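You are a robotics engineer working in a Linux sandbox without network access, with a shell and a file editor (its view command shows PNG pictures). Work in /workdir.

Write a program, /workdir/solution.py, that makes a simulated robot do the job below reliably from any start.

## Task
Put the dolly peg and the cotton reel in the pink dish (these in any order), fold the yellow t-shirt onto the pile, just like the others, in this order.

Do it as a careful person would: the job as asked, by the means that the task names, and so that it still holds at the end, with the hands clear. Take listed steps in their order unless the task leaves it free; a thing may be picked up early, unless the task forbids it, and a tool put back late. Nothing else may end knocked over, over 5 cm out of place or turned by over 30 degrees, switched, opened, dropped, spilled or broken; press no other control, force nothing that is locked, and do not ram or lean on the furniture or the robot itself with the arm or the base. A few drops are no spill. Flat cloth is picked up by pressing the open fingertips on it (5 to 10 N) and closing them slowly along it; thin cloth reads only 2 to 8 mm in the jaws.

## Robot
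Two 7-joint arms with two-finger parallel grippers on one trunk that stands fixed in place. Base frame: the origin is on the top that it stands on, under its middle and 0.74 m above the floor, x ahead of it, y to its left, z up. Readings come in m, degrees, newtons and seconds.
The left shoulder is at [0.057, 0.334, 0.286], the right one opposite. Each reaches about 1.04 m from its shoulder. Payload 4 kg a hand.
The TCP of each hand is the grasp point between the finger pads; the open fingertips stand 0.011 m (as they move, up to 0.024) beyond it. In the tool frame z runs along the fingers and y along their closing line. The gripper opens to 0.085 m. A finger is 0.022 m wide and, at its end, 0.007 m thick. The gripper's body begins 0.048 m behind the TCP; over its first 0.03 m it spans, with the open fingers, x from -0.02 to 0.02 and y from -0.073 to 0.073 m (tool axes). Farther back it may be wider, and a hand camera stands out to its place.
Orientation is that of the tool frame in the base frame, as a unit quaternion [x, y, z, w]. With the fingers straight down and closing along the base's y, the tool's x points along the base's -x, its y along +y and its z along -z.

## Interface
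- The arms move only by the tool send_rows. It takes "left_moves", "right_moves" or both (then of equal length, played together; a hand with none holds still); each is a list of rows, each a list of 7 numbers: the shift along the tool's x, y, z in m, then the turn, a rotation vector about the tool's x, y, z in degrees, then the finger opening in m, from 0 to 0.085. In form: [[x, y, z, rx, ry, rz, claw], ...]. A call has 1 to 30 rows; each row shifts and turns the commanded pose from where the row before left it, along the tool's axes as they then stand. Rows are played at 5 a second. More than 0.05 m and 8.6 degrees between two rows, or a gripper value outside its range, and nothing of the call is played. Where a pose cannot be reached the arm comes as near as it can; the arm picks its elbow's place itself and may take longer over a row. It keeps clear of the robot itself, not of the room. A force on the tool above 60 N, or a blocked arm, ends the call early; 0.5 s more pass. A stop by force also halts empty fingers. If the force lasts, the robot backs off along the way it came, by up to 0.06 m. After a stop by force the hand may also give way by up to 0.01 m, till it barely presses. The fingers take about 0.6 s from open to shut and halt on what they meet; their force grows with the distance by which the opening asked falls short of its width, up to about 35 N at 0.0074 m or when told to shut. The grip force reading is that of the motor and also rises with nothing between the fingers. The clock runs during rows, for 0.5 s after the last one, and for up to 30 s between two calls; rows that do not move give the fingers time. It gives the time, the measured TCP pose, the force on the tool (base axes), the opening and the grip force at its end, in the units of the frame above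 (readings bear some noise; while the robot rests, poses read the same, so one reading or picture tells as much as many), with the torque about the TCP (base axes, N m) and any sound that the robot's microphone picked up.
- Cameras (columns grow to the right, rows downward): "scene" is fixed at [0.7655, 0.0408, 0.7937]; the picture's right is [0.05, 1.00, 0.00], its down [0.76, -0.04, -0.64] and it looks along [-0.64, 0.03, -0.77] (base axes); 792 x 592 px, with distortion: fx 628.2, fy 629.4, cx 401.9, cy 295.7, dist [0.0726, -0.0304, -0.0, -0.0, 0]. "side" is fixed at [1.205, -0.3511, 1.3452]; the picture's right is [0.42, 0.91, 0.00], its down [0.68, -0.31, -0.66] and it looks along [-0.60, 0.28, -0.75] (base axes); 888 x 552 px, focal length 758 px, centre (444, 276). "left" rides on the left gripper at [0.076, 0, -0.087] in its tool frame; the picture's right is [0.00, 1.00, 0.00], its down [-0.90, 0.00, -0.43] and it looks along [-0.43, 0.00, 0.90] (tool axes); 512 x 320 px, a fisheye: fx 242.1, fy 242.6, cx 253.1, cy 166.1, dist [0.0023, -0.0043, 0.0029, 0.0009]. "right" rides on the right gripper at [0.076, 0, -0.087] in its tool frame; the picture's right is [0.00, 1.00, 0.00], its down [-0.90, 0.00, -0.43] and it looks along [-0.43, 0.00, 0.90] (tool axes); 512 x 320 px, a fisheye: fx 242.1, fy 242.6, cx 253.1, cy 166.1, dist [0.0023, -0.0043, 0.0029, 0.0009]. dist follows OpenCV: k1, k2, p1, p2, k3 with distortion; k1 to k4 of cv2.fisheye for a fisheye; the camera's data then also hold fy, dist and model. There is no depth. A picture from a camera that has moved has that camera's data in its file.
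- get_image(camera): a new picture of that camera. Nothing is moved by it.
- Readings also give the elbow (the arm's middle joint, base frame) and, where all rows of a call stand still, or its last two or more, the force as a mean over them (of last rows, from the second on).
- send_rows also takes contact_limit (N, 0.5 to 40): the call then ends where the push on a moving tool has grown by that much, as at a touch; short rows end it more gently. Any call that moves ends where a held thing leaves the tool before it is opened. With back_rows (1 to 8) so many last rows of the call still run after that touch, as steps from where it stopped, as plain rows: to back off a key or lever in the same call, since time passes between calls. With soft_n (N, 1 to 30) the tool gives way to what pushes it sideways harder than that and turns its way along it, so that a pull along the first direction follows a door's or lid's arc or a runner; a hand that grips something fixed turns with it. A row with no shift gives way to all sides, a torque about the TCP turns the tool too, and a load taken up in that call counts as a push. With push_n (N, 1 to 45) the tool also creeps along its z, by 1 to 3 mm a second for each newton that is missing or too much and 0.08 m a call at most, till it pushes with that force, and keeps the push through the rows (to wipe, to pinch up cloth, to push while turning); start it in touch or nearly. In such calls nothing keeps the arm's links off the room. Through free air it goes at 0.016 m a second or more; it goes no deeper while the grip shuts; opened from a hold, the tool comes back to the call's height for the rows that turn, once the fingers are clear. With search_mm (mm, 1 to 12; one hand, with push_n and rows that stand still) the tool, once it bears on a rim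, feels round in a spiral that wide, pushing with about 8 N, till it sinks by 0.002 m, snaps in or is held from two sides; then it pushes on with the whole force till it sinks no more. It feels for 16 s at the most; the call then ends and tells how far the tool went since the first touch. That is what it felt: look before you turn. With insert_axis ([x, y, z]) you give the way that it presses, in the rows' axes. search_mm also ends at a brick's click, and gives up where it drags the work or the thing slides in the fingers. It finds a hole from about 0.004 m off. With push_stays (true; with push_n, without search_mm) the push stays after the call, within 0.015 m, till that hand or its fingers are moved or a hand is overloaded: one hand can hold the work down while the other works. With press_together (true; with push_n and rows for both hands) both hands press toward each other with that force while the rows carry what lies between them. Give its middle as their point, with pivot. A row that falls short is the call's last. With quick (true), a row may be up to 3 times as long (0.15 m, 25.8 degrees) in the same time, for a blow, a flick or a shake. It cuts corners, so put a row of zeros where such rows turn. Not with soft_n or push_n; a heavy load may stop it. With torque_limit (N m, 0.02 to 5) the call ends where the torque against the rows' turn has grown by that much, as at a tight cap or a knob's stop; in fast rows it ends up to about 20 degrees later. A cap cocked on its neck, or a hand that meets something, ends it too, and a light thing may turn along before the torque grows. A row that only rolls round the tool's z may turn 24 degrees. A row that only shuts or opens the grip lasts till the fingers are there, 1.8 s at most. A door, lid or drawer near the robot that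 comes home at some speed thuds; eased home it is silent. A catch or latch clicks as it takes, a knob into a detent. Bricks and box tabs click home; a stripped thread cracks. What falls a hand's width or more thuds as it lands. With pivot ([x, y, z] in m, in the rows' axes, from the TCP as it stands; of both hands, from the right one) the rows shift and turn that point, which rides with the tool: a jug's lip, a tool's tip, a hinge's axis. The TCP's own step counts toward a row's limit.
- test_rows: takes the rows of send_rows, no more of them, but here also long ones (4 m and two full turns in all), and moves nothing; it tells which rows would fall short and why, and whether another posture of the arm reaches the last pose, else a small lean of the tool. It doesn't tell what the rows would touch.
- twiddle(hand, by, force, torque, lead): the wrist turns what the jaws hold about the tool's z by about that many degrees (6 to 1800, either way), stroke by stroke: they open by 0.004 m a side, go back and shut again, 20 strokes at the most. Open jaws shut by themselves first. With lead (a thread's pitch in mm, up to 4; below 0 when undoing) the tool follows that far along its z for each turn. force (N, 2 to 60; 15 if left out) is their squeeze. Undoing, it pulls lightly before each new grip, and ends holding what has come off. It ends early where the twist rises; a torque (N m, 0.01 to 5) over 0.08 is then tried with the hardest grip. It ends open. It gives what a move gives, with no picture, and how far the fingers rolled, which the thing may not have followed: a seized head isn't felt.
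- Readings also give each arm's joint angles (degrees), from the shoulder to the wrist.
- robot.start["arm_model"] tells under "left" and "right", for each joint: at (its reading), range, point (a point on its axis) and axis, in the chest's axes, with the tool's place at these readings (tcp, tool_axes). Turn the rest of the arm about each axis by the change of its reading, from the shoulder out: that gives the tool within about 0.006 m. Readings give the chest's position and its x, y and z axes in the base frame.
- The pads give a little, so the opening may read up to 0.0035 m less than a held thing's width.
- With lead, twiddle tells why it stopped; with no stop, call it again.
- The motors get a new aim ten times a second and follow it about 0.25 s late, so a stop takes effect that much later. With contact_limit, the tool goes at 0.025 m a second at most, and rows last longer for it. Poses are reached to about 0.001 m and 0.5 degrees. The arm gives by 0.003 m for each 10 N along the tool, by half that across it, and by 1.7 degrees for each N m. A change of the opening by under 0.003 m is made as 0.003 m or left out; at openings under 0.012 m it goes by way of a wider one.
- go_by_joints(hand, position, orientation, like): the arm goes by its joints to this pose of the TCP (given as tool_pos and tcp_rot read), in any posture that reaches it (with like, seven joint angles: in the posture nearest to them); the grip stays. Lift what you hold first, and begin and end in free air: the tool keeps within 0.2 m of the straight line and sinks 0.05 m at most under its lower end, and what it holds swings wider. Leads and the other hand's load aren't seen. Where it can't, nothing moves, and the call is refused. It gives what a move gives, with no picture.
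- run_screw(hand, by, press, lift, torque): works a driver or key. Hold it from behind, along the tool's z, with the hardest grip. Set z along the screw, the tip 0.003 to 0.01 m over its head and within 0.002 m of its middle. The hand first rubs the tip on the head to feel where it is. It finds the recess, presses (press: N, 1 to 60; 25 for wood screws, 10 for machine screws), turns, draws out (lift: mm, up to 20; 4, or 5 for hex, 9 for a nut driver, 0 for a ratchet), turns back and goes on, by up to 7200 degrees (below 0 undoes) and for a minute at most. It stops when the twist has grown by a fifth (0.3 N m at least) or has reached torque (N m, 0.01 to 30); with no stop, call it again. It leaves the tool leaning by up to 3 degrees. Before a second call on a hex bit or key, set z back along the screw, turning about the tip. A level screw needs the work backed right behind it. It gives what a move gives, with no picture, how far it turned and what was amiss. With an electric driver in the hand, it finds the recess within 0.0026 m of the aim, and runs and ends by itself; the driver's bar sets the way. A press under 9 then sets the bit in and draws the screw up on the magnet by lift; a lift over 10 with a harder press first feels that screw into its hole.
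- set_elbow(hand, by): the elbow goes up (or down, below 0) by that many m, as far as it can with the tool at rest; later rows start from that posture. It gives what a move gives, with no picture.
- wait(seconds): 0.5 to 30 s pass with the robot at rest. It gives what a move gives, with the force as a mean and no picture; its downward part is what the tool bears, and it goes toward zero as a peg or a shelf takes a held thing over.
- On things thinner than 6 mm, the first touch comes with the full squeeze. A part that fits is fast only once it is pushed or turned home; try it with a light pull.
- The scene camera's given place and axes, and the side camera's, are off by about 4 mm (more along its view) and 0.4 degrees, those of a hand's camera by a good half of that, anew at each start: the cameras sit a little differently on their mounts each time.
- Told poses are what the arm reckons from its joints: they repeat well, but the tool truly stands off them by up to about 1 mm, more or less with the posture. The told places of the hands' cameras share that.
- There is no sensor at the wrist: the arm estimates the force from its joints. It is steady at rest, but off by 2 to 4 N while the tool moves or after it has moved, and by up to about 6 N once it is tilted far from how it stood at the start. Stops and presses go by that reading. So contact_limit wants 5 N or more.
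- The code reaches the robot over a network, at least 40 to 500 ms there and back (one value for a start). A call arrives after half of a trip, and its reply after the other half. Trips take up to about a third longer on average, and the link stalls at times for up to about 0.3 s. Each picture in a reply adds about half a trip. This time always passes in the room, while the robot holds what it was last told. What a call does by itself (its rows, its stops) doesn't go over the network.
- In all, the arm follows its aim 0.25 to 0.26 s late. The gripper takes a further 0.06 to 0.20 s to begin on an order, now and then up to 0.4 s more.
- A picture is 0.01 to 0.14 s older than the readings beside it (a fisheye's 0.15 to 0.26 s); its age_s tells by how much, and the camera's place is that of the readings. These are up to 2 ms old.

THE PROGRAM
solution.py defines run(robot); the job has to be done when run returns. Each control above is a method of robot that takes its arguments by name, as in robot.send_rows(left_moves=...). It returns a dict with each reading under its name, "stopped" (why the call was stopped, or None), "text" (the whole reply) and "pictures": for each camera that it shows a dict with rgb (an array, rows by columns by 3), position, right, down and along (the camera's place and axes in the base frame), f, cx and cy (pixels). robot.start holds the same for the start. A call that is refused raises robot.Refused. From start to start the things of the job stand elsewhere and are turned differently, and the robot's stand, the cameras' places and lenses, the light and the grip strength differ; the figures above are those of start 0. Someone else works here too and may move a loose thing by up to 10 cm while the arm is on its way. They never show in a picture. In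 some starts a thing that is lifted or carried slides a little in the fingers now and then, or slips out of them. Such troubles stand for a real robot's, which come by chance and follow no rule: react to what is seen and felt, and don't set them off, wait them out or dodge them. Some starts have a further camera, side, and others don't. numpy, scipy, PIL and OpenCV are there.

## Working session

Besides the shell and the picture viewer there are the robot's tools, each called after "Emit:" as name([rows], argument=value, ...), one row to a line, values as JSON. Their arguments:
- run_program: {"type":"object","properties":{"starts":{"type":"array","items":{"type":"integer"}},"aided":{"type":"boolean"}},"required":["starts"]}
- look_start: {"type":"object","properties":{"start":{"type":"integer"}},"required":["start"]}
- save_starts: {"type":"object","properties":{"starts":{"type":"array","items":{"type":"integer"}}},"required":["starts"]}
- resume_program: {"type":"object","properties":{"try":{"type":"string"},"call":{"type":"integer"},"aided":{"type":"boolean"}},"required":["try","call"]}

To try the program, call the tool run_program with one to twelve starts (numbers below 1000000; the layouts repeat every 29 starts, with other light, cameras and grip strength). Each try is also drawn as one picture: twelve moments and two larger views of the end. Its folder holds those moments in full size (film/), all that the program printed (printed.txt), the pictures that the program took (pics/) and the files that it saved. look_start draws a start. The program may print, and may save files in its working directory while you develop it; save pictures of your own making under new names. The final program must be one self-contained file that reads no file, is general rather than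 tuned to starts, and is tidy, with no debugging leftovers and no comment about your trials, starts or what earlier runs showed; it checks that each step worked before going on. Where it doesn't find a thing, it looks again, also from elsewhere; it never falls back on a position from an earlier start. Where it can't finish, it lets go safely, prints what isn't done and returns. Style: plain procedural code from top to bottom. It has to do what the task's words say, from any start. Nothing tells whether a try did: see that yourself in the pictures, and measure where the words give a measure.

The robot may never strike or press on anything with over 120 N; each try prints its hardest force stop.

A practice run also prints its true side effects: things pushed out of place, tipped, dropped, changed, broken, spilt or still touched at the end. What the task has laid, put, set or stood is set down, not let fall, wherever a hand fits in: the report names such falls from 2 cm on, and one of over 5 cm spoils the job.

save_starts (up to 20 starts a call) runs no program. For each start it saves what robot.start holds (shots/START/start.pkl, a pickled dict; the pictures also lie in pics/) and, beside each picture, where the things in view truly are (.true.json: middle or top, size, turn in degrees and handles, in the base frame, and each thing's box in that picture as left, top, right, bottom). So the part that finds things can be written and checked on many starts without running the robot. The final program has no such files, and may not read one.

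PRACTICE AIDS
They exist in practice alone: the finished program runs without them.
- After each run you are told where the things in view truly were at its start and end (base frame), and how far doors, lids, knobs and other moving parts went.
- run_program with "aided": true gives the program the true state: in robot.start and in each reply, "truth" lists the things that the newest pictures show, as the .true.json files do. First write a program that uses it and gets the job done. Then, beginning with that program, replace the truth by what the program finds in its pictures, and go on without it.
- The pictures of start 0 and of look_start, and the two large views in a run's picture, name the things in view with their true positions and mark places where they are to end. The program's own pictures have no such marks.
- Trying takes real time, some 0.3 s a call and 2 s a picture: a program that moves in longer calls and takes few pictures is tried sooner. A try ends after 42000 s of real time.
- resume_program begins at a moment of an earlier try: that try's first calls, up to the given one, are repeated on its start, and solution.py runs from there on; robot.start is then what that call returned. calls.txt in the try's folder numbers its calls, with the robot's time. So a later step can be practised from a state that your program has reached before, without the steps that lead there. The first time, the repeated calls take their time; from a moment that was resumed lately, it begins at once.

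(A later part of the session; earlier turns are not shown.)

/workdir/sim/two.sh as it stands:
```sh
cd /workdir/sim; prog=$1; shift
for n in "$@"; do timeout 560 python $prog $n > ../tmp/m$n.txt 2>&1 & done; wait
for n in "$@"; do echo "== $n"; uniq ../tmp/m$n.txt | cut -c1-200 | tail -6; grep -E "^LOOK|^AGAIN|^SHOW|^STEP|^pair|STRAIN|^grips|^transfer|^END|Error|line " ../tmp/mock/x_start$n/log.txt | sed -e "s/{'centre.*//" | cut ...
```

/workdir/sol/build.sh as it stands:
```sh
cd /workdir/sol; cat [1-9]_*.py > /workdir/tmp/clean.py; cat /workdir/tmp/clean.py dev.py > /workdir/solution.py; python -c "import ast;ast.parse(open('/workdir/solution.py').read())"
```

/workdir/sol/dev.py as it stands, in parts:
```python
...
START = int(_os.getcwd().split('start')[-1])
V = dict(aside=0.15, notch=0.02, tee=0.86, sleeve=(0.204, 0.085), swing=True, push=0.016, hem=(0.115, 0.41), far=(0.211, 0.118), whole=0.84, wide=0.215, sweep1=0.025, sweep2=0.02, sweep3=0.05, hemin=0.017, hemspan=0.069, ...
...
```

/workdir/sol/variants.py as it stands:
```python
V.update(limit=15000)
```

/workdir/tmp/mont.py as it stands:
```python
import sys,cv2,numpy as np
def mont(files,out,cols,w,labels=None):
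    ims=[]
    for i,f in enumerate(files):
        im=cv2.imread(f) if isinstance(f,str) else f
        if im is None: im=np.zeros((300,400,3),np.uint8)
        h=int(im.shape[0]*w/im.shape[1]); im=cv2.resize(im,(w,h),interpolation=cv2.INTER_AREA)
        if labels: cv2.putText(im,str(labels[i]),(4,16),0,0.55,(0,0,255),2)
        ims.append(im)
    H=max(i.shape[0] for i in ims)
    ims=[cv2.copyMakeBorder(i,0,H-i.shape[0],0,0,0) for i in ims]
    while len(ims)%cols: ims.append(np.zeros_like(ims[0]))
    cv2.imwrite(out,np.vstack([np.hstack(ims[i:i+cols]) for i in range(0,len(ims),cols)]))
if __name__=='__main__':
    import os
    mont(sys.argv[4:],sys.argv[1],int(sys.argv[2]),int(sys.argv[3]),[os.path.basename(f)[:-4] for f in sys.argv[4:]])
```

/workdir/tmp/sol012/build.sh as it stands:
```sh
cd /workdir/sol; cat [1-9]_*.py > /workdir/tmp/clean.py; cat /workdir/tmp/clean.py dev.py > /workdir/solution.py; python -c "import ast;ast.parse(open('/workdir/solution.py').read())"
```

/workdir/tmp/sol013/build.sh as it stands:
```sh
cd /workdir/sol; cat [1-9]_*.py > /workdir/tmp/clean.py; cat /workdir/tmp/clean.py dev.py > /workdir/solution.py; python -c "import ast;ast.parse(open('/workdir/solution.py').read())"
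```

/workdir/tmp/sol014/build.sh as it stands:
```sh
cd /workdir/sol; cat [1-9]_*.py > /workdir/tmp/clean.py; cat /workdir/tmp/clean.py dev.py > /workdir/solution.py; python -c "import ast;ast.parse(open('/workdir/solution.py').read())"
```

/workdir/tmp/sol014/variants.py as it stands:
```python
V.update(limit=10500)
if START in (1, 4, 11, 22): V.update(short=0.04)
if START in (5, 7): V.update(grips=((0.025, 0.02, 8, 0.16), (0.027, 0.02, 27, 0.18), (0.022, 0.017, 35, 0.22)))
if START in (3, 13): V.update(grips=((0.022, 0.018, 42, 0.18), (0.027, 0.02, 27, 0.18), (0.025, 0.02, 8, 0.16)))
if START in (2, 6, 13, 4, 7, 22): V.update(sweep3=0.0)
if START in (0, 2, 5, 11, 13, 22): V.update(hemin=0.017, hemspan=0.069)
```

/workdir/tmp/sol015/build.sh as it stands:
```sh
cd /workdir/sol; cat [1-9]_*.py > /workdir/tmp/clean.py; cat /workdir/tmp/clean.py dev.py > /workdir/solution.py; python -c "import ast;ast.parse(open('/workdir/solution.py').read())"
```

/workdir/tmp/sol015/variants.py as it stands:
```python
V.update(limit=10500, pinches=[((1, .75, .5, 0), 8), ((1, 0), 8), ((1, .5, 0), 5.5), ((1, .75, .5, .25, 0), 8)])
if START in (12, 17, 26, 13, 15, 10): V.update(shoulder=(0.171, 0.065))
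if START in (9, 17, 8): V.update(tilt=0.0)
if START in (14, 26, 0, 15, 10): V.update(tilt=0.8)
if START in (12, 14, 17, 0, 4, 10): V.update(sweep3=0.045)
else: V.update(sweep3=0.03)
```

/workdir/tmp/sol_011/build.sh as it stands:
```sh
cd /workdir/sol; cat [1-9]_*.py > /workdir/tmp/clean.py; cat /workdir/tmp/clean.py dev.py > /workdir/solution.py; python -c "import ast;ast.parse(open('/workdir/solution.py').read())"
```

```bash
cd /workdir; cat sim/go.py | cut -c1-220; time sh sim/two.sh go.py 0 2
```

```text
import sys,os
from mock import *
from mont import mont
n=int(sys.argv[1]);seed=int(sys.argv[2]) if len(sys.argv)>2 else 0
d=f'/workdir/tmp/mock/x_start{n}';os.makedirs(d,exist_ok=True);os.chdir(d);os.system('rm -f *')
G={};exec(compile(open('/workdir/solution.py').read(),'/workdir/solution.py','exec'),G)
m=Mock(n,seed=seed);t=time.time();G['run'](m);print('sim %.0f real %.0f calls %d'%(m.t,time.time()-t,m.calls))
if m.film: mont(m.film[-48:],'film.png',8,250)
== 0
  !! overstretch 0.331 of 0.192
  !! overstretch 0.333 of 0.192
  !! overstretch 0.337 of 0.192
   put pink dish [ 0.196 -0.175  0.021]
Not done: the t-shirt is not folded onto the pile
sim 787 real 231 calls 307
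SHOW trail 0.109 
   STRAIN left 1.28 3 / 4 [ 0.159  0.209  0.14  -1.533 -0.404  0.244]
   STRAIN left 1.29 0 / 6 [ 0.159  0.209  0.14  -1.533 -0.404  0.244]
   STRAIN right 1.29 0 / 6 [ 0.315 -0.007  0.281  0.91   0.     0.   ]
SHOW trail 0.302 
SHOW trail 0.274 
SHOW trail 0.142 
SHOW trail 0.195 
SHOW trail 0.201 
SHOW side 1 0.45 0.31 0.221 
SHOW side -1 0.55 0.12 0.234 
pair 0.14 right [ 0.339 -0.077  0.008  1.414  0.011  0.069] -> [ 0.262 -0.105  0.018  1.571] left [ 0.25   0.139  0.008 -1.728  0.011  0.069] -> [ 0.173  0.22   0.018 -1.571]
grips [0.204 0.085 0.115 0.41 ] goal (array([ 0.232, -0.19 ]), 1.5707963267948966) spots [ 0.339 -0.077  0.25   0.139]
SHOW laid 
SHOW down 
SHOW near 0.41 0.301 
SHOW side 1 0.45 0.24 0.252 
SHOW side -1 0.53 0.04 0.251 
SHOW trail 0.301 
SHOW side 1 0.50 0.26 0.223 
SHOW trail 0.278 
SHOW trail 0.075 
SHOW trail 0.231 
SHOW trail 0.210 
SHOW trail 0.136 
SHOW trail 0.195 
SHOW trail 0.115 
SHOW trail 0.196 
   STRAIN left 1.88 4 / 7 [ 0.279 -0.067  0.093 -1.848  0.     0.   ]
SHOW side 1 0.33 0.99 0.226 
SHOW trail 0.207 
SHOW trail 0.240 
SHOW trail 0.185 
SHOW trail 0.136 
SHOW side -1 0.45 0.48 0.242 
SHOW trail 0.142 
SHOW trail 0.162 
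SHOW trail 0.094 
AGAIN
== 2
  !! overstretch 0.331 of 0.289
  !! overstretch 0.333 of 0.289
  !! overstretch 0.337 of 0.289
   put pink dish [ 0.116 -0.61   0.02 ]
Not done: the t-shirt is not folded onto the pile
sim 782 real 131 calls 290
SHOW side 1 0.29 0.78 0.237 
SHOW trail 0.289 
SHOW trail 0.310 
SHOW side 1 0.57 0.65 0.352 
SHOW side -1 0.57 0.63 0.258 
SHOW trail 0.318 
SHOW side 1 0.41 0.12 0.311 
SHOW trail 0.350 
SHOW side 1 0.51 0.75 0.359 
SHOW side -1 0.67 0.04 0.323 
pair 0.04 right [ 0.459 -0.314  0.008 -0.942  0.     0.   ] -> [ 0.28  -0.509  0.018 -1.571] left [ 0.164 -0.179  0.008 -0.942  0.     0.   ] -> [ 0.191 -0.184  0.018 -1.571]
grips [0.204 0.085 0.115 0.41 ] goal (array([ 0.25 , -0.594]), 1.5707963267948966) spots [ 0.459 -0.314  0.164 -0.179]
SHOW laid 
SHOW down 
SHOW near 0.68 0.382 
LOOK whole 0.68/0.82 up 0 L 0.382 excess -0.024 [0.195 0.105 0.055 0.334] 95.41111916072758
pair 0.10 right [ 0.438 -0.41   0.008 -1.476  0.     0.   ] -> [ 0.28  -0.509  0.018 -1.571] left [ 0.278 -0.196  0.008 -1.476  0.     0.   ] -> [ 0.191 -0.184  0.018 -1.571]
grips [0.204 0.085 0.115 0.41 ] goal (array([ 0.25 , -0.594]), 1.5707963267948966) spots [ 0.438 -0.41   0.278 -0.196]
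SHOW laid 
SHOW down 
SHOW near 0.72 0.371 
LOOK whole 0.72/0.81 up 0 L 0.371 excess -0.002 [0.207 0.127 0.036 0.356] 91.6136395245113
pair 0.10 right [ 0.442 -0.393  0.008 -1.543  0.     0.   ] -> [ 0.28  -0.509  0.018 -1.571] left [ 0.265 -0.169  0.008 -1.543  0.     0.   ] -> [ 0.191 -0.184  0.018 -1.571]
grips [0.204 0.085 0.115 0.41 ] goal (array([ 0.25 , -0.594]), 1.5707963267948966) spots [ 0.442 -0.393  0.265 -0.169]
SHOW laid 
SHOW down 
SHOW near 0.73 0.373 
LOOK whole 0.73/0.79 up 0 L 0.373 excess -0.028 [0.189 0.106 0.045 0.409] 88.63317181696067
pair 0.11 right [ 0.43  -0.433  0.008 -1.595  0.    -0.   ] -> [ 0.28  -0.509  0.018 -1.571] left [ 0.294 -0.127  0.008 -1.595  0.    -0.   ] -> [ 0.191 -0.184  0.018 -1.571]
grips [0.204 0.085 0.115 0.41 ] goal (array([ 0.25 , -0.594]), 1.5707963267948966) spots [ 0.43  -0.433  0.294 -0.127]
SHOW laid 
SHOW down 
SHOW near 0.66 0.362 
SHOW side 1 0.48 0.56 0.289 
SHOW side -1 0.65 0.00 0.322 
pair 0.13 right [ 0.446 -0.503  0.008  1.379  0.     0.   ] -> [ 0.28  -0.509  0.018  1.571] left [ 0.308 -0.212  0.008 -1.763  0.    -0.   ] -> [ 0.191 -0.184  0.018 -1.571]
grips [0.204 0.085 0.115 0.41 ] goal (array([ 0.25 , -0.594]), 1.5707963267948966) spots [ 0.446 -0.503  0.308 -0.212]
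SHOW laid 
SHOW down 
SHOW near 0.81 0.403 
LOOK whole 0.81/0.76 up 1 L 0.403 excess -0.035 [0.179 0.11  0.075 0.411] 91.21774643269504
pair 0.11 right [ 0.422 -0.433  0.008 -1.55   0.     0.   ] -> [ 0.28  -0.509  0.018 -1.571] left [ 0.312 -0.133  0.008 -1.55   0.     0.   ] -> [ 0.191 -0.184  0.018 -1.571]
grips [0.204 0.085 0.115 0.41 ] goal (array([ 0.25 , -0.594]), 1.5707963267948966) spots [ 0.422 -0.433  0.312 -0.133]
SHOW laid 
SHOW down 
SHOW near 0.80 0.418 
LOOK whole 0.80/0.75 up 0 L 0.418 excess -0.047 [0.19  0.059 0.093 0.369] 92.3874879609994
pair 0.11 right [ 0.436 -0.516  0.008 -1.529  0.     0.   ] -> [ 0.28  -0.509  0.018 -1.571] left [ 0.326 -0.21   0.008 -1.529  0.     0.   ] -> [ 0.191 -0.184  0.018 -1.571]
grips [0.204 0.085 0.115 0.41 ] goal (array([ 0.25 , -0.594]), 1.5707963267948966) spots [ 0.436 -0.516  0.326 -0.21 ]
SHOW laid 
SHOW down 
SHOW near 0.84 0.390 
LOOK whole 0.84/0.73 up 1 L 0.390 excess -0.025 [0.197 0.099 0.087 0.409] 88.98923082273198
pair 0.09 right [ 0.443 -0.469  0.008 -1.588  0.    -0.   ] -> [ 0.28  -0.509  0.018 -1.571] left [ 0.339 -0.158  0.008 -1.588  0.    -0.   ] -> [ 0.191 -0.184  0.018 -1.571]
grips [0.204 0.085 0.115 0.41 ] goal (array([ 0.25 , -0.594]), 1.5707963267948966) spots [ 0.443 -0.469  0.339 -0.158]
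SHOW laid 
SHOW down 
SHOW near 0.83 0.408 
LOOK whole 0.83/0.72 up 0 L 0.408 excess -0.036 [0.198 0.068 0.096 0.381] 91.21207729225371
pair 0.11 right [ 0.445 -0.506  0.008 -1.55   0.     0.   ] -> [ 0.28  -0.509  0.018 -1.571] left [ 0.337 -0.195  0.008 -1.55   0.     0.   ] -> [ 0.191 -0.184  0.018 -1.571]
grips [0.204 0.085 0.115 0.41 ] goal (array([ 0.25 , -0.594]), 1.5707963267948966) spots [ 0.445 -0.506  0.337 -0.195]
SHOW laid 
SHOW down 
SHOW near 0.84 0.399 
LOOK whole 0.84/0.70 up 1 L 0.399 excess -0.034 [0.191 0.091 0.097 0.386] 92.17269120258064
pair 0.09 right [ 0.438 -0.464  0.008 -1.533  0.     0.   ] -> [ 0.28  -0.509  0.018 -1.571] left [ 0.334 -0.172  0.008 -1.533  0.     0.   ] -> [ 0.191 -0.184  0.018 -1.571]
grips [0.204 0.085 0.115 0.41 ] goal (array([ 0.25 , -0.594]), 1.5707963267948966) spots [ 0.438 -0.464  0.334 -0.172]
SHOW laid 
SHOW down 
SHOW near 0.81 0.414 
LOOK whole 0.81/0.69 up 0 L 0.414 excess -0.045 [0.191 0.061 0.101 0.379] 90.93705666652318
pair 0.11 right [ 0.434 -0.52   0.008 -1.554  0.     0.   ] -> [ 0.28  -0.509  0.018 -1.571] left [ 0.339 -0.204  0.008 -1.554  0.     0.   ] -> [ 0.191 -0.184  0.018 -1.571]
grips [0.204 0.085 0.115 0.41 ] goal (array([ 0.25 , -0.594]), 1.5707963267948966) spots [ 0.434 -0.52   0.339 -0.204]
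SHOW laid 
SHOW down 
SHOW near 0.89 0.408 
LOOK whole 0.89/0.67 up 1 L 0.408 excess -0.035 [0.193 0.081 0.112 0.404] 90.93134381988288
pair 0.10 right [ 0.44  -0.485  0.008 -1.555  0.     0.   ] -> [ 0.28  -0.509  0.018 -1.571] left [ 0.354 -0.163  0.008 -1.555  0.     0.   ] -> [ 0.191 -0.184  0.018 -1.571]
grips [0.204 0.085 0.115 0.41 ] goal (array([ 0.25 , -0.594]), 1.5707963267948966) spots [ 0.44  -0.485  0.354 -0.163]
SHOW laid 
SHOW down 
SHOW near 0.82 0.417 
LOOK whole 0.82/0.66 up 0 L 0.417 excess -0.042 [0.195 0.057 0.11  0.376] 91.16355105950053
pair 0.10 right [ 0.44  -0.519  0.008 -1.55   0.     0.   ] -> [ 0.28  -0.509  0.018 -1.571] left [ 0.349 -0.201  0.008 -1.55   0.     0.   ] -> [ 0.191 -0.184  0.018 -1.571]
grips [0.204 0.085 0.115 0.41 ] goal (array([ 0.25 , -0.594]), 1.5707963267948966) spots [ 0.44  -0.519  0.349 -0.201]
SHOW laid 
SHOW down 
SHOW near 0.90 0.401 
LOOK whole 0.90/0.64 up 1 L 0.401 excess -0.050 [0.183 0.069 0.13  0.398] 92.86786920968791
pair 0.11 right [ 0.431 -0.488  0.008 -1.521  0.     0.   ] -> [ 0.28  -0.509  0.018 -1.571] left [ 0.362 -0.162  0.008 -1.521  0.     0.   ] -> [ 0.191 -0.184  0.018 -1.571]
grips [0.204 0.085 0.115 0.41 ] goal (array([ 0.25 , -0.594]), 1.5707963267948966) spots [ 0.431 -0.488  0.362 -0.162]
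SHOW laid 
SHOW down 
SHOW near 0.76 0.416 
LOOK whole 0.76/0.63 up 0 L 0.416 excess -0.058 [0.18  0.051 0.104 0.353] 91.56378115929208
pair 0.09 right [ 0.431 -0.524  0.008 -1.544  0.     0.   ] -> [ 0.28  -0.509  0.018 -1.571] left [ 0.345 -0.224  0.008 -1.544  0.     0.   ] -> [ 0.191 -0.184  0.018 -1.571]
grips [0.204 0.085 0.115 0.41 ] goal (array([ 0.25 , -0.594]), 1.5707963267948966) spots [ 0.431 -0.524  0.345 -0.224]
SHOW laid 
SHOW down 
SHOW near 0.90 0.402 
LOOK whole 0.90/0.61 up 1 L 0.402 excess -0.037 [0.187 0.092 0.113 0.409] 92.58358199495804
pair 0.11 right [ 0.432 -0.455  0.008 -1.526  0.     0.   ] -> [ 0.28  -0.509  0.018 -1.571] left [ 0.344 -0.141  0.008 -1.526  0.     0.   ] -> [ 0.191 -0.184  0.018 -1.571]
grips [0.204 0.085 0.115 0.41 ] goal (array([ 0.25 , -0.594]), 1.5707963267948966) spots [ 0.432 -0.455  0.344 -0.141]
SHOW laid 
SHOW down 
SHOW near 0.75 0.411 
LOOK whole 0.75/0.60 up 0 L 0.411 excess -0.057 [0.182 0.047 0.12  0.351] 92.51458247427695
pair 0.10 right [ 0.431 -0.526  0.008 -1.527  0.     0.   ] -> [ 0.28  -0.509  0.018 -1.571] left [ 0.356 -0.224  0.008 -1.527  0.     0.   ] -> [ 0.191 -0.184  0.018 -1.571]
grips [0.204 0.085 0.115 0.41 ] goal (array([ 0.25 , -0.594]), 1.5707963267948966) spots [ 0.431 -0.526  0.356 -0.224]
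SHOW laid 
SHOW down 
SHOW near 0.90 0.403 
LOOK whole 0.90/0.58 up 1 L 0.403 excess -0.032 [0.188 0.101 0.116 0.41 ] 92.88473638659681
pair 0.11 right [ 0.432 -0.446  0.008 -1.52   0.     0.   ] -> [ 0.28  -0.509  0.018 -1.571] left [ 0.345 -0.141  0.008 -1.52   0.     0.   ] -> [ 0.191 -0.184  0.018 -1.571]
grips [0.204 0.085 0.115 0.41 ] goal (array([ 0.25 , -0.594]), 1.5707963267948966) spots [ 0.432 -0.446  0.345 -0.141]
SHOW laid 
SHOW down 
SHOW near 0.75 0.411 
LOOK whole 0.75/0.57 up 0 L 0.411 excess -0.054 [0.185 0.049 0.11  0.35 ] 91.27452607418229
pair 0.10 right [ 0.43  -0.525  0.008 -1.549  0.     0.   ] -> [ 0.28  -0.509  0.018 -1.571] left [ 0.348 -0.227  0.008 -1.549  0.     0.   ] -> [ 0.191 -0.184  0.018 -1.571]
grips [0.204 0.085 0.115 0.41 ] goal (array([ 0.25 , -0.594]), 1.5707963267948966) spots [ 0.43  -0.525  0.348 -0.227]
SHOW laid 
SHOW down 
AGAIN
real	3m51.717s
user	5m59.890s
sys	0m0.670s
```

```bash
cd /workdir; V="dict(push=0.002)" sh sim/two.sh go4.py 22 12 | grep -v overstretch; grep -hE "PUSH|NEAT|push_in" tmp/mock/x_start22/log.txt | cut -c1-200; echo "V.update(limit=45); open('t0.txt','w').write(str(_T0))" > sol/variants.py; sh sol/build.sh
```

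```text
== 22
  File "/workdir/sim/go4.py", line 9, in <module>
    m=Mock(n,c=C,mut=float(os.environ.get('MU',.6)));t=time.time()
  File "/workdir/sim/mock.py", line 25, in __init__
    P=L['folded teal t-shirt'];s.pile=([*P['centre'][:2],.021],[.0945,.1145,.021],P['yaw'])
      ~^^^^^^^^^^^^^^^^^^^^^^^
KeyError: 'folded teal t-shirt'
== 12
put True False
sim 59 real 17 calls 29
SHOW folded 0.172 0.210 0.99 
pair 1.18 right [ 0.336  0.197  0.012 -0.646 -0.554  0.192] -> [ 0.205  0.536  0.062 -1.553] left [ 0.206  0.195  0.012  0.471 -0.478 -0.446] -> [ 0.203  0.666  0.062 -1.553]
SHOW lifted 0 1718 
SHOW over 
SHOW down 
   STRAIN right 1.71 3 / 4 [ 0.161  0.507  0.172 -1.553 -0.118  0.716]
   STRAIN right 1.7 0 / 12 [ 0.162  0.507  0.172 -1.553 -0.118  0.716]
SHOW end 0.193 0.204 0.97 
END [ 0.031  0.027 -0.011 -0.038] -0.11859112977981762
SHOW pushed 
SHOW end 0.193 0.204 0.97 
END [ 0.031  0.027 -0.011 -0.038] -0.1048214435577368
SHOW pushed 
SHOW end 0.193 0.204 0.97 
END [ 0.031  0.027 -0.011 -0.038] -0.11859112977981762
SHOW pushed 
SHOW end 0.193 0.204 0.97 
END [ 0.031  0.027 -0.011 -0.038] -0.11859112977981762
grep: ../tmp/mock/x_start22/log.txt: No such file or directory
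grep: tmp/mock/x_start22/log.txt: No such file or directory
```

Emit:
run_program(starts=[0], aided=true)

```text
start 0: the program ran to its end; ended at 22 s after 7 calls; force stops 0; side effects: none; picture: runs/016_start0/film.png
truly, at the start (base frame, m): dolly peg middle [0.262, 0.011, 0.008], turned -147.0 degrees; dolly dish top [0.196, -0.175, 0.004], turned 81.0 degrees; cotton reel middle [0.456, -0.14, 0.021], turned 151.0 degrees; yellow t-shirt middle [0.195, 0.216, 0.03], its own corners (two of the hem, then the upper outer ends) [[0.231, 0.226, 0.002], [0.255, 0.173, 0.002], [0.25, 0.214, 0.023], [0.167, 0.197, 0.001]], the middle of its top edge [0.203, 0.144, 0.003], 21% lying open; pink dish middle [0.196, -0.175, 0.018], turned 81.0 degrees; folded teal t-shirt middle [0.263, 0.537, 0.031], turned 88.0 degrees; folded red t-shirt middle [0.264, 0.548, 0.01], turned 85.0 degrees
truly, at the end (base frame, m): dolly peg middle [0.262, 0.011, 0.008], turned -147.0 degrees; dolly dish top [0.196, -0.175, 0.004], turned 81.0 degrees; cotton reel middle [0.456, -0.14, 0.021], turned 151.0 degrees; yellow t-shirt middle [0.195, 0.216, 0.03], its own corners (two of the hem, then the upper outer ends) [[0.231, 0.226, 0.002], [0.255, 0.173, 0.002], [0.25, 0.214, 0.023], [0.167, 0.197, 0.001]], the middle of its top edge [0.203, 0.144, 0.003], 21% lying open; folded teal t-shirt middle [0.263, 0.537, 0.031], turned 88.0 degrees; folded red t-shirt middle [0.264, 0.548, 0.01], turned 85.0 degrees
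ture = dict(robot.get_image(camera=hand)["pictures"][hand])
                   ~~~~~~~~~~~~~~~^^^^^^^^^^^^^
  File "solution.py", line 1453, in call
    if _time.time() - _T0 > V.get('limit', 7000): raise TimeoutError
                                                  ^^^^^^^^^^^^^^^^^^
TimeoutError
```

Emit:
run_program(starts=[1], aided=true)

```text
start 1: the program ran to its end; ended at 21 s after 6 calls; force stops 0; side effects: none; picture: runs/017_start1/film.png
truly, at the start (base frame, m): dolly peg middle [0.364, 0.21, 0.008], turned 56.0 degrees; dolly dish top [0.239, -0.111, 0.004], turned -123.0 degrees; cotton reel middle [0.396, -0.108, 0.021], turned -3.0 degrees; yellow t-shirt middle [0.241, 0.323, 0.03], its own corners (two of the hem, then the upper outer ends) [[0.277, 0.321, 0.002], [0.284, 0.263, 0.002], [0.292, 0.304, 0.023], [0.208, 0.313, 0.001]], the middle of its top edge [0.226, 0.252, 0.003], 21% lying open; pink dish middle [0.239, -0.111, 0.018], turned -123.0 degrees
truly, at the end (base frame, m): dolly peg middle [0.364, 0.21, 0.008], turned 56.0 degrees; dolly dish top [0.239, -0.111, 0.004], turned -123.0 degrees; cotton reel middle [0.396, -0.108, 0.021], turned -3.0 degrees; yellow t-shirt middle [0.241, 0.323, 0.03], its own corners (two of the hem, then the upper outer ends) [[0.277, 0.321, 0.002], [0.284, 0.263, 0.002], [0.292, 0.304, 0.023], [0.208, 0.313, 0.001]], the middle of its top edge [0.226, 0.252, 0.003], 21% lying open; pink dish middle [0.239, -0.111, 0.018], turned -123.0 degrees
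ture = dict(robot.get_image(camera=hand)["pictures"][hand])
                   ~~~~~~~~~~~~~~~^^^^^^^^^^^^^
  File "solution.py", line 1453, in call
    if _time.time() - _T0 > V.get('limit', 7000): raise TimeoutError
                                                  ^^^^^^^^^^^^^^^^^^
TimeoutError
```

```bash
cd /workdir; cat runs/016_start0/t0.txt; echo; cat runs/017_start1/t0.txt; echo
```

```text
1798623076.0290997
1798623163.1590898
```

```bash
cd /workdir; cat > sol/variants.py <<'E'
V.update(limit=17000, push=0.010)
_k = [16, 18, 20, 21, 23, 24, 25, 27, 28, 10, 11, 0].index(START) if START in (16, 18, 20, 21, 23, 24, 25, 27, 28, 10, 11, 0) else 0
V.update(sweep3=(0.05, 0.065, 0.04)[_k % 3], endz=(0.02, 0.016)[_k // 3 % 2], exp=(('spread', 'brush'), ('brush', 'spread'))[_k % 2])
E
sh sol/build.sh; cp -r sol tmp/sol018
```

```text
(no output)
```

Emit:
run_program(starts=[16,18,20,21,23,24,25,27,28,10,11,0], aided=true)

```text
start 16: the program ran to its end; ended at 661 s after 268 calls; force stops 0; side effects: none; picture: runs/018_start16/film.png
truly, at the start (base frame, m): dolly peg middle [0.374, -0.701, 0.008], turned -104.0 degrees; dolly dish top [0.187, -0.573, 0.004], turned 117.0 degrees; cotton reel middle [0.419, -0.473, 0.021], turned -131.0 degrees; yellow t-shirt middle [0.219, -0.254, 0.03], its own corners (two of the hem, then the upper outer ends) [[0.254, -0.265, 0.002], [0.246, -0.323, 0.002], [0.264, -0.285, 0.023], [0.185, -0.255, 0.001]], the middle of its top edge [0.187, -0.318, 0.003], 21% lying open; pink dish middle [0.187, -0.573, 0.018], turned 117.0 degrees; folded teal t-shirt middle [0.243, -0.019, 0.031], turned 103.0 degrees; folded red t-shirt middle [0.241, -0.017, 0.01], turned 101.0 degrees
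truly, at the end (base frame, m): dolly peg middle [0.169, -0.56, 0.012], turned -159.0 degrees; dolly dish top [0.186, -0.573, 0.004], turned 114.0 degrees; cotton reel middle [0.22, -0.579, 0.025], turned -172.0 degrees; yellow t-shirt middle [0.217, -0.019, 0.055], its own corners (two of the hem, then the upper outer ends) [[0.169, -0.112, 0.043], [0.12, -0.017, 0.04], [0.207, -0.033, 0.047], [0.168, 0.017, 0.063]], the middle of its top edge [0.124, -0.048, 0.02], 26% lying open
Done.

start 18: the program ran to its end; ended at 738 s after 342 calls; force stops 0; side effects: none; picture: runs/018_start18/film.png
truly, at the start (base frame, m): dolly peg middle [0.412, 0.048, 0.008], turned -53.0 degrees; dolly dish top [0.164, -0.086, 0.004], turned -174.0 degrees; cotton reel middle [0.325, 0.071, 0.021], turned 18.0 degrees; yellow t-shirt middle [0.269, 0.243, 0.03], its own corners (two of the hem, then the upper outer ends) [[0.305, 0.25, 0.002], [0.324, 0.194, 0.002], [0.323, 0.236, 0.023], [0.239, 0.227, 0.001]], the middle of its top edge [0.27, 0.171, 0.003], 21% lying open; pink dish middle [0.164, -0.086, 0.018], turned -174.0 degrees
truly, at the end (base frame, m): dolly peg middle [0.302, -0.384, 0.012], turned -178.0 degrees; dolly dish top [0.298, -0.369, 0.004], turned -85.0 degrees; cotton reel middle [0.265, -0.345, 0.025], turned 126.0 degrees; yellow t-shirt middle [0.099, 0.61, 0.055], its own corners (two of the hem, then the upper outer ends) [[0.025, 0.646, 0.032], [0.072, 0.716, 0.035], [0.08, 0.59, 0.057], [0.093, 0.669, 0.057]], the middle of its top edge [0.023, 0.664, 0.026], 24% lying open; pink dish middle [0.298, -0.369, 0.018], turned -85.0 degrees
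                    ^^^^^^^^^^^^^^^^^^^^^^^^^^^^^^^^^^^^^^^^^^^^^^^^^^^^^^^^^^^^^^^^^^^^^^^^^^^^^^^^^^^^^^^
  File "solution.py", line 1453, in call
    if _time.time() - _T0 > V.get('limit', 7000): raise TimeoutError
                                                  ^^^^^^^^^^^^^^^^^^
TimeoutError

start 20: the program ran to its end; ended at 560 s after 240 calls; force stops 0; side effects: none; picture: runs/018_start20/film.png
truly, at the start (base frame, m): dolly peg middle [0.293, -0.187, 0.008], turned 58.0 degrees; dolly dish top [0.139, -0.114, 0.004], turned 114.0 degrees; cotton reel middle [0.334, -0.014, 0.021], turned -174.0 degrees; yellow t-shirt middle [0.198, 0.226, 0.03], its own corners (two of the hem, then the upper outer ends) [[0.233, 0.238, 0.002], [0.26, 0.185, 0.002], [0.252, 0.227, 0.023], [0.171, 0.205, 0.001]], the middle of its top edge [0.209, 0.155, 0.003], 21% lying open; folded teal t-shirt middle [0.29, 0.472, 0.031], turned 102.0 degrees; folded red t-shirt middle [0.288, 0.474, 0.01], turned 99.0 degrees; pink dish middle [0.139, -0.114, 0.018], turned 114.0 degrees
truly, at the end (base frame, m): dolly peg middle [0.126, -0.099, 0.012], turned 23.0 degrees; dolly dish top [0.138, -0.114, 0.004], turned 114.0 degrees; cotton reel middle [0.172, -0.117, 0.025], turned -91.0 degrees; yellow t-shirt middle [0.286, 0.486, 0.055], its own corners (two of the hem, then the upper outer ends) [[0.209, 0.428, 0.043], [0.191, 0.506, 0.046], [0.248, 0.455, 0.052], [0.285, 0.506, 0.056]], the middle of its top edge [0.178, 0.461, 0.044], 26% lying open; folded teal t-shirt middle [0.29, 0.471, 0.031], turned 102.0 degrees
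Done.

start 21: the program ran to its end; ended at 566 s after 258 calls; force stops 0; side effects: dolly peg on the floor; dolly peg was dropped, not set down; picture: runs/018_start21/film.png
truly, at the start (base frame, m): dolly peg middle [0.367, -0.065, 0.008], turned 5.0 degrees; dolly dish top [0.21, -0.186, 0.004], turned 173.0 degrees; cotton reel middle [0.44, 0.101, 0.021], turned 165.0 degrees; yellow t-shirt middle [0.217, 0.256, 0.03], its own corners (two of the hem, then the upper outer ends) [[0.253, 0.263, 0.002], [0.272, 0.207, 0.002], [0.271, 0.249, 0.023], [0.187, 0.24, 0.001]], the middle of its top edge [0.217, 0.184, 0.003], 21% lying open; pink dish middle [0.21, -0.186, 0.018], turned 173.0 degrees
truly, at the end (base frame, m): dolly peg middle [0.624, 0.036, -0.732], turned 23.0 degrees; dolly dish top [0.211, -0.185, 0.004], turned 176.0 degrees; cotton reel middle [0.188, -0.195, 0.025], turned 177.0 degrees; yellow t-shirt middle [0.268, 0.587, 0.054], its own corners (two of the hem, then the upper outer ends) [[0.213, 0.527, 0.043], [0.191, 0.627, 0.043], [0.283, 0.54, 0.063], [0.257, 0.585, 0.046]], the middle of its top edge [0.184, 0.554, 0.002], 25% lying open
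Done.

start 23: the program ran to its end; ended at 796 s after 424 calls; force stops 0; side effects: none; picture: runs/018_start23/film.png
truly, at the start (base frame, m): dolly peg middle [0.382, 0.052, 0.008], turned 46.0 degrees; dolly dish top [0.116, -0.181, 0.004], turned 83.0 degrees; cotton reel middle [0.44, -0.077, 0.021], turned -168.0 degrees; yellow t-shirt middle [0.244, 0.278, 0.03], its own corners (two of the hem, then the upper outer ends) [[0.281, 0.273, 0.002], [0.282, 0.214, 0.002], [0.294, 0.254, 0.023], [0.211, 0.272, 0.001]], the middle of its top edge [0.223, 0.209, 0.003], 21% lying open; folded teal t-shirt middle [0.197, 0.537, 0.031], turned 57.0 degrees; folded red t-shirt middle [0.205, 0.539, 0.01], turned 55.0 degrees; pink dish middle [0.116, -0.181, 0.018], turned 83.0 degrees
truly, at the end (base frame, m): dolly peg middle [0.12, -0.199, 0.012], turned -14.0 degrees; dolly dish top [0.117, -0.182, 0.004], turned 81.0 degrees; cotton reel middle [0.083, -0.152, 0.025], turned -125.0 degrees; yellow t-shirt middle [0.216, 0.547, 0.059], its own corners (two of the hem, then the upper outer ends) [[0.228, 0.497, 0.078], [0.14, 0.645, 0.049], [0.208, 0.514, 0.074], [0.207, 0.508, 0.053]], the middle of its top edge [0.106, 0.566, 0.043], 27% lying open
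Not done: the t-shirt is not folded onto the pile

start 24: the program ran to its end; ended at 515 s after 263 calls; force stops 0; side effects: none; picture: runs/018_start24/film.png
truly, at the start (base frame, m): dolly peg middle [0.371, -0.146, 0.008], turned 83.0 degrees; dolly dish top [0.232, -0.064, 0.004], turned 26.0 degrees; cotton reel middle [0.346, -0.057, 0.021], turned 70.0 degrees; yellow t-shirt middle [0.235, 0.241, 0.03], its own corners (two of the hem, then the upper outer ends) [[0.272, 0.238, 0.002], [0.277, 0.18, 0.002], [0.286, 0.221, 0.023], [0.202, 0.232, 0.001]], the middle of its top edge [0.218, 0.171, 0.003], 21% lying open; pink dish middle [0.232, -0.064, 0.018], turned 26.0 degrees; folded teal t-shirt middle [0.227, 0.483, 0.031], turned 92.0 degrees; folded red t-shirt middle [0.228, 0.49, 0.01], turned 90.0 degrees
truly, at the end (base frame, m): dolly peg middle [0.22, -0.074, 0.012], turned 118.0 degrees; dolly dish top [0.233, -0.065, 0.004], turned 27.0 degrees; cotton reel middle [0.24, -0.03, 0.025], turned 63.0 degrees; yellow t-shirt middle [0.194, 0.505, 0.053], its own corners (two of the hem, then the upper outer ends) [[0.132, 0.434, 0.052], [0.116, 0.529, 0.048], [0.14, 0.471, 0.047], [0.21, 0.504, 0.047]], the middle of its top edge [0.105, 0.46, 0.01], 27% lying open
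Done.

start 25: the program ran to its end; ended at 642 s after 272 calls; force stops 0; side effects: none; picture: runs/018_start25/film.png
truly, at the start (base frame, m): dolly peg middle [0.411, -0.553, 0.008], turned -171.0 degrees; dolly dish top [0.241, -0.586, 0.004], turned -33.0 degrees; cotton reel middle [0.404, -0.35, 0.021], turned 80.0 degrees; yellow t-shirt middle [0.224, -0.249, 0.03], its own corners (two of the hem, then the upper outer ends) [[0.259, -0.262, 0.002], [0.248, -0.319, 0.002], [0.268, -0.282, 0.023], [0.19, -0.249, 0.001]], the middle of its top edge [0.189, -0.312, 0.003], 21% lying open; pink dish middle [0.241, -0.586, 0.018], turned -33.0 degrees
truly, at the end (base frame, m): dolly peg middle [0.224, -0.589, 0.012], turned -122.0 degrees; dolly dish top [0.242, -0.586, 0.004], turned -33.0 degrees; cotton reel middle [0.277, -0.575, 0.025], turned 79.0 degrees; yellow t-shirt middle [0.222, 0.08, 0.056], its own corners (two of the hem, then the upper outer ends) [[0.1, 0.045, 0.059], [0.116, 0.085, 0.058], [0.2, 0.048, 0.046], [0.23, 0.137, 0.063]], the middle of its top edge [0.142, 0.048, 0.055], 27% lying open
Done.

start 27: the program ran to its end; ended at 706 s after 311 calls; force stops 0; side effects: none; picture: runs/018_start27/film.png
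truly, at the start (base frame, m): dolly peg middle [0.325, 0.037, 0.008], turned 34.0 degrees; dolly dish top [0.21, -0.107, 0.004], turned 129.0 degrees; cotton reel middle [0.327, 0.123, 0.021], turned 42.0 degrees; yellow t-shirt middle [0.219, 0.295, 0.03], its own corners (two of the hem, then the upper outer ends) [[0.255, 0.288, 0.002], [0.253, 0.229, 0.002], [0.267, 0.268, 0.023], [0.185, 0.29, 0.001]], the middle of its top edge [0.193, 0.227, 0.003], 21% lying open; folded teal t-shirt middle [0.276, 0.601, 0.031], turned 63.0 degrees; folded red t-shirt middle [0.283, 0.602, 0.01], turned 61.0 degrees; pink dish middle [0.21, -0.107, 0.018], turned 129.0 degrees
truly, at the end (base frame, m): dolly peg middle [0.341, -0.308, 0.012], turned 6.0 degrees; dolly dish top [0.347, -0.325, 0.004], turned 98.0 degrees; cotton reel middle [0.379, -0.341, 0.025], turned -10.0 degrees; yellow t-shirt middle [0.287, 0.595, 0.056], its own corners (two of the hem, then the upper outer ends) [[0.168, 0.623, 0.046], [0.211, 0.681, 0.064], [0.276, 0.59, 0.055], [0.283, 0.627, 0.058]], the middle of its top edge [0.225, 0.657, 0.06], 27% lying open; folded teal t-shirt middle [0.276, 0.601, 0.031], turned 63.0 degrees; folded red t-shirt middle [0.283, 0.602, 0.01], turned 61.0 degrees
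                 ~~~~~~~~~~~~~~~^^^^^^^^^^^^^^^^^^^^^^^^^^^^^^^^^^^^^^^^^^^^^^^^^^^^^^^^^^^^^^^^^^^^^^^^^^^
  File "solution.py", line 1453, in call
    if _time.time() - _T0 > V.get('limit', 7000): raise TimeoutError
                                                  ^^^^^^^^^^^^^^^^^^
TimeoutError

start 28: the program ran to its end; ended at 630 s after 301 calls; force stops 0; side effects: none; picture: runs/018_start28/film.png
truly, at the start (base frame, m): dolly peg middle [0.376, -0.037, 0.008], turned -164.0 degrees; dolly dish top [0.11, -0.182, 0.004], turned 63.0 degrees; cotton reel middle [0.274, 0.014, 0.021], turned -164.0 degrees; yellow t-shirt middle [0.257, 0.232, 0.03], its own corners (two of the hem, then the upper outer ends) [[0.292, 0.221, 0.002], [0.284, 0.163, 0.002], [0.302, 0.201, 0.023], [0.223, 0.232, 0.001]], the middle of its top edge [0.225, 0.168, 0.003], 21% lying open
truly, at the end (base frame, m): dolly peg middle [0.111, -0.188, 0.012], turned 153.0 degrees; dolly dish top [0.113, -0.168, 0.004], turned 60.0 degrees; cotton reel middle [0.093, -0.144, 0.025], turned -125.0 degrees; yellow t-shirt middle [0.228, 0.624, 0.057], its own corners (two of the hem, then the upper outer ends) [[0.111, 0.615, 0.056], [0.16, 0.664, 0.054], [0.205, 0.603, 0.047], [0.223, 0.683, 0.061]], the middle of its top edge [0.151, 0.678, 0.074], 25% lying open
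Done.

start 10: the program ran to its end; ended at 713 s after 281 calls; force stops 0; side effects: child tee is still touched; picture: runs/018_start10/film.png
truly, at the start (base frame, m): dolly peg middle [0.215, 0.386, 0.008], turned 4.0 degrees; dolly dish top [0.203, 0.555, 0.004], turned -119.0 degrees; cotton reel middle [0.02, 0.546, 0.021], turned -80.0 degrees; yellow t-shirt middle [0.207, 0.194, 0.03], its own corners (two of the hem, then the upper outer ends) [[0.171, 0.204, 0.002], [0.178, 0.262, 0.002], [0.161, 0.224, 0.023], [0.241, 0.196, 0.001]], the middle of its top edge [0.237, 0.26, 0.003], 21% lying open; folded teal t-shirt middle [0.224, -0.053, 0.031], turned -92.0 degrees; folded red t-shirt middle [0.223, -0.064, 0.01], turned -95.0 degrees; pink dish middle [0.203, 0.555, 0.018], turned -119.0 degrees
truly, at the end (base frame, m): dolly peg middle [0.264, 0.709, 0.012], turned -1.0 degrees; dolly dish top [0.251, 0.73, 0.004], turned -90.0 degrees; cotton reel middle [0.221, 0.748, 0.025], turned -49.0 degrees; yellow t-shirt middle [0.252, 0.377, 0.012], its own corners (two of the hem, then the upper outer ends) [[0.166, 0.292, 0.013], [0.194, 0.172, 0.005], [0.41, 0.269, 0.004], [0.179, 0.543, 0.024]], the middle of its top edge [0.33, 0.512, 0.002], 51% lying open; pink dish middle [0.251, 0.73, 0.018], turned -90.0 degrees; folded teal t-shirt middle [0.224, -0.053, 0.031], turned -92.0 degrees; folded red t-shirt middle [0.223, -0.064, 0.01], turned -95.0 degrees
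 note(robot.send_rows(**rows, **options))["stopped"]
                    ~~~~~~~~~~~~~~~^^^^^^^^^^^^^^^^^^^
  File "solution.py", line 1453, in call
    if _time.time() - _T0 > V.get('limit', 7000): raise TimeoutError
                                                  ^^^^^^^^^^^^^^^^^^
TimeoutError

start 11: the program ran to its end; ended at 238 s after 120 calls; force stops 0; side effects: none; picture: runs/018_start11/film.png
truly, at the start (base frame, m): dolly peg middle [0.075, 0.591, 0.008], turned 163.0 degrees; dolly dish top [0.231, 0.674, 0.004], turned -104.0 degrees; cotton reel middle [0.01, 0.532, 0.021], turned 93.0 degrees; yellow t-shirt middle [0.244, 0.286, 0.03], its own corners (two of the hem, then the upper outer ends) [[0.208, 0.28, 0.002], [0.189, 0.335, 0.002], [0.19, 0.294, 0.023], [0.274, 0.302, 0.001]], the middle of its top edge [0.244, 0.358, 0.003], 21% lying open; folded teal t-shirt middle [0.233, 0.045, 0.031], turned -77.0 degrees; folded red t-shirt middle [0.235, 0.043, 0.01], turned -80.0 degrees; pink dish middle [0.231, 0.674, 0.018], turned -104.0 degrees
truly, at the end (base frame, m): dolly peg middle [0.23, 0.656, 0.012], turned 166.0 degrees; dolly dish top [0.231, 0.674, 0.004], turned -104.0 degrees; cotton reel middle [-0.005, 0.436, 0.021], turned 96.0 degrees; yellow t-shirt middle [0.244, 0.286, 0.03], its own corners (two of the hem, then the upper outer ends) [[0.208, 0.28, 0.002], [0.189, 0.335, 0.002], [0.19, 0.294, 0.023], [0.274, 0.302, 0.001]], the middle of its top edge [0.244, 0.358, 0.003], 21% lying open
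Not done: the reel is not in the dish; the t-shirt is not folded onto the pile

start 0: the program ran to its end; ended at 787 s after 364 calls; force stops 0; side effects: none; picture: runs/018_start0/film.png
truly, at the start (base frame, m): dolly peg middle [0.262, 0.011, 0.008], turned -147.0 degrees; dolly dish top [0.196, -0.175, 0.004], turned 81.0 degrees; cotton reel middle [0.456, -0.14, 0.021], turned 151.0 degrees; yellow t-shirt middle [0.195, 0.216, 0.03], its own corners (two of the hem, then the upper outer ends) [[0.231, 0.226, 0.002], [0.255, 0.173, 0.002], [0.25, 0.214, 0.023], [0.167, 0.197, 0.001]], the middle of its top edge [0.203, 0.144, 0.003], 21% lying open; pink dish middle [0.196, -0.175, 0.018], turned 81.0 degrees; folded teal t-shirt middle [0.263, 0.537, 0.031], turned 88.0 degrees; folded red t-shirt middle [0.264, 0.548, 0.01], turned 85.0 degrees
truly, at the end (base frame, m): dolly peg middle [0.2, -0.197, 0.012], turned 170.0 degrees; dolly dish top [0.197, -0.179, 0.004], turned 80.0 degrees; cotton reel middle [0.177, -0.155, 0.025], turned -159.0 degrees; yellow t-shirt middle [0.248, 0.022, 0.01], its own corners (two of the hem, then the upper outer ends) [[0.127, -0.101, 0.014], [0.291, -0.033, 0.004], [0.16, 0.243, 0.014], [0.447, -0.078, 0.008]], the middle of its top edge [0.329, 0.155, 0.002], 54% lying open
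Not done: the t-shirt is not folded onto the pile
```

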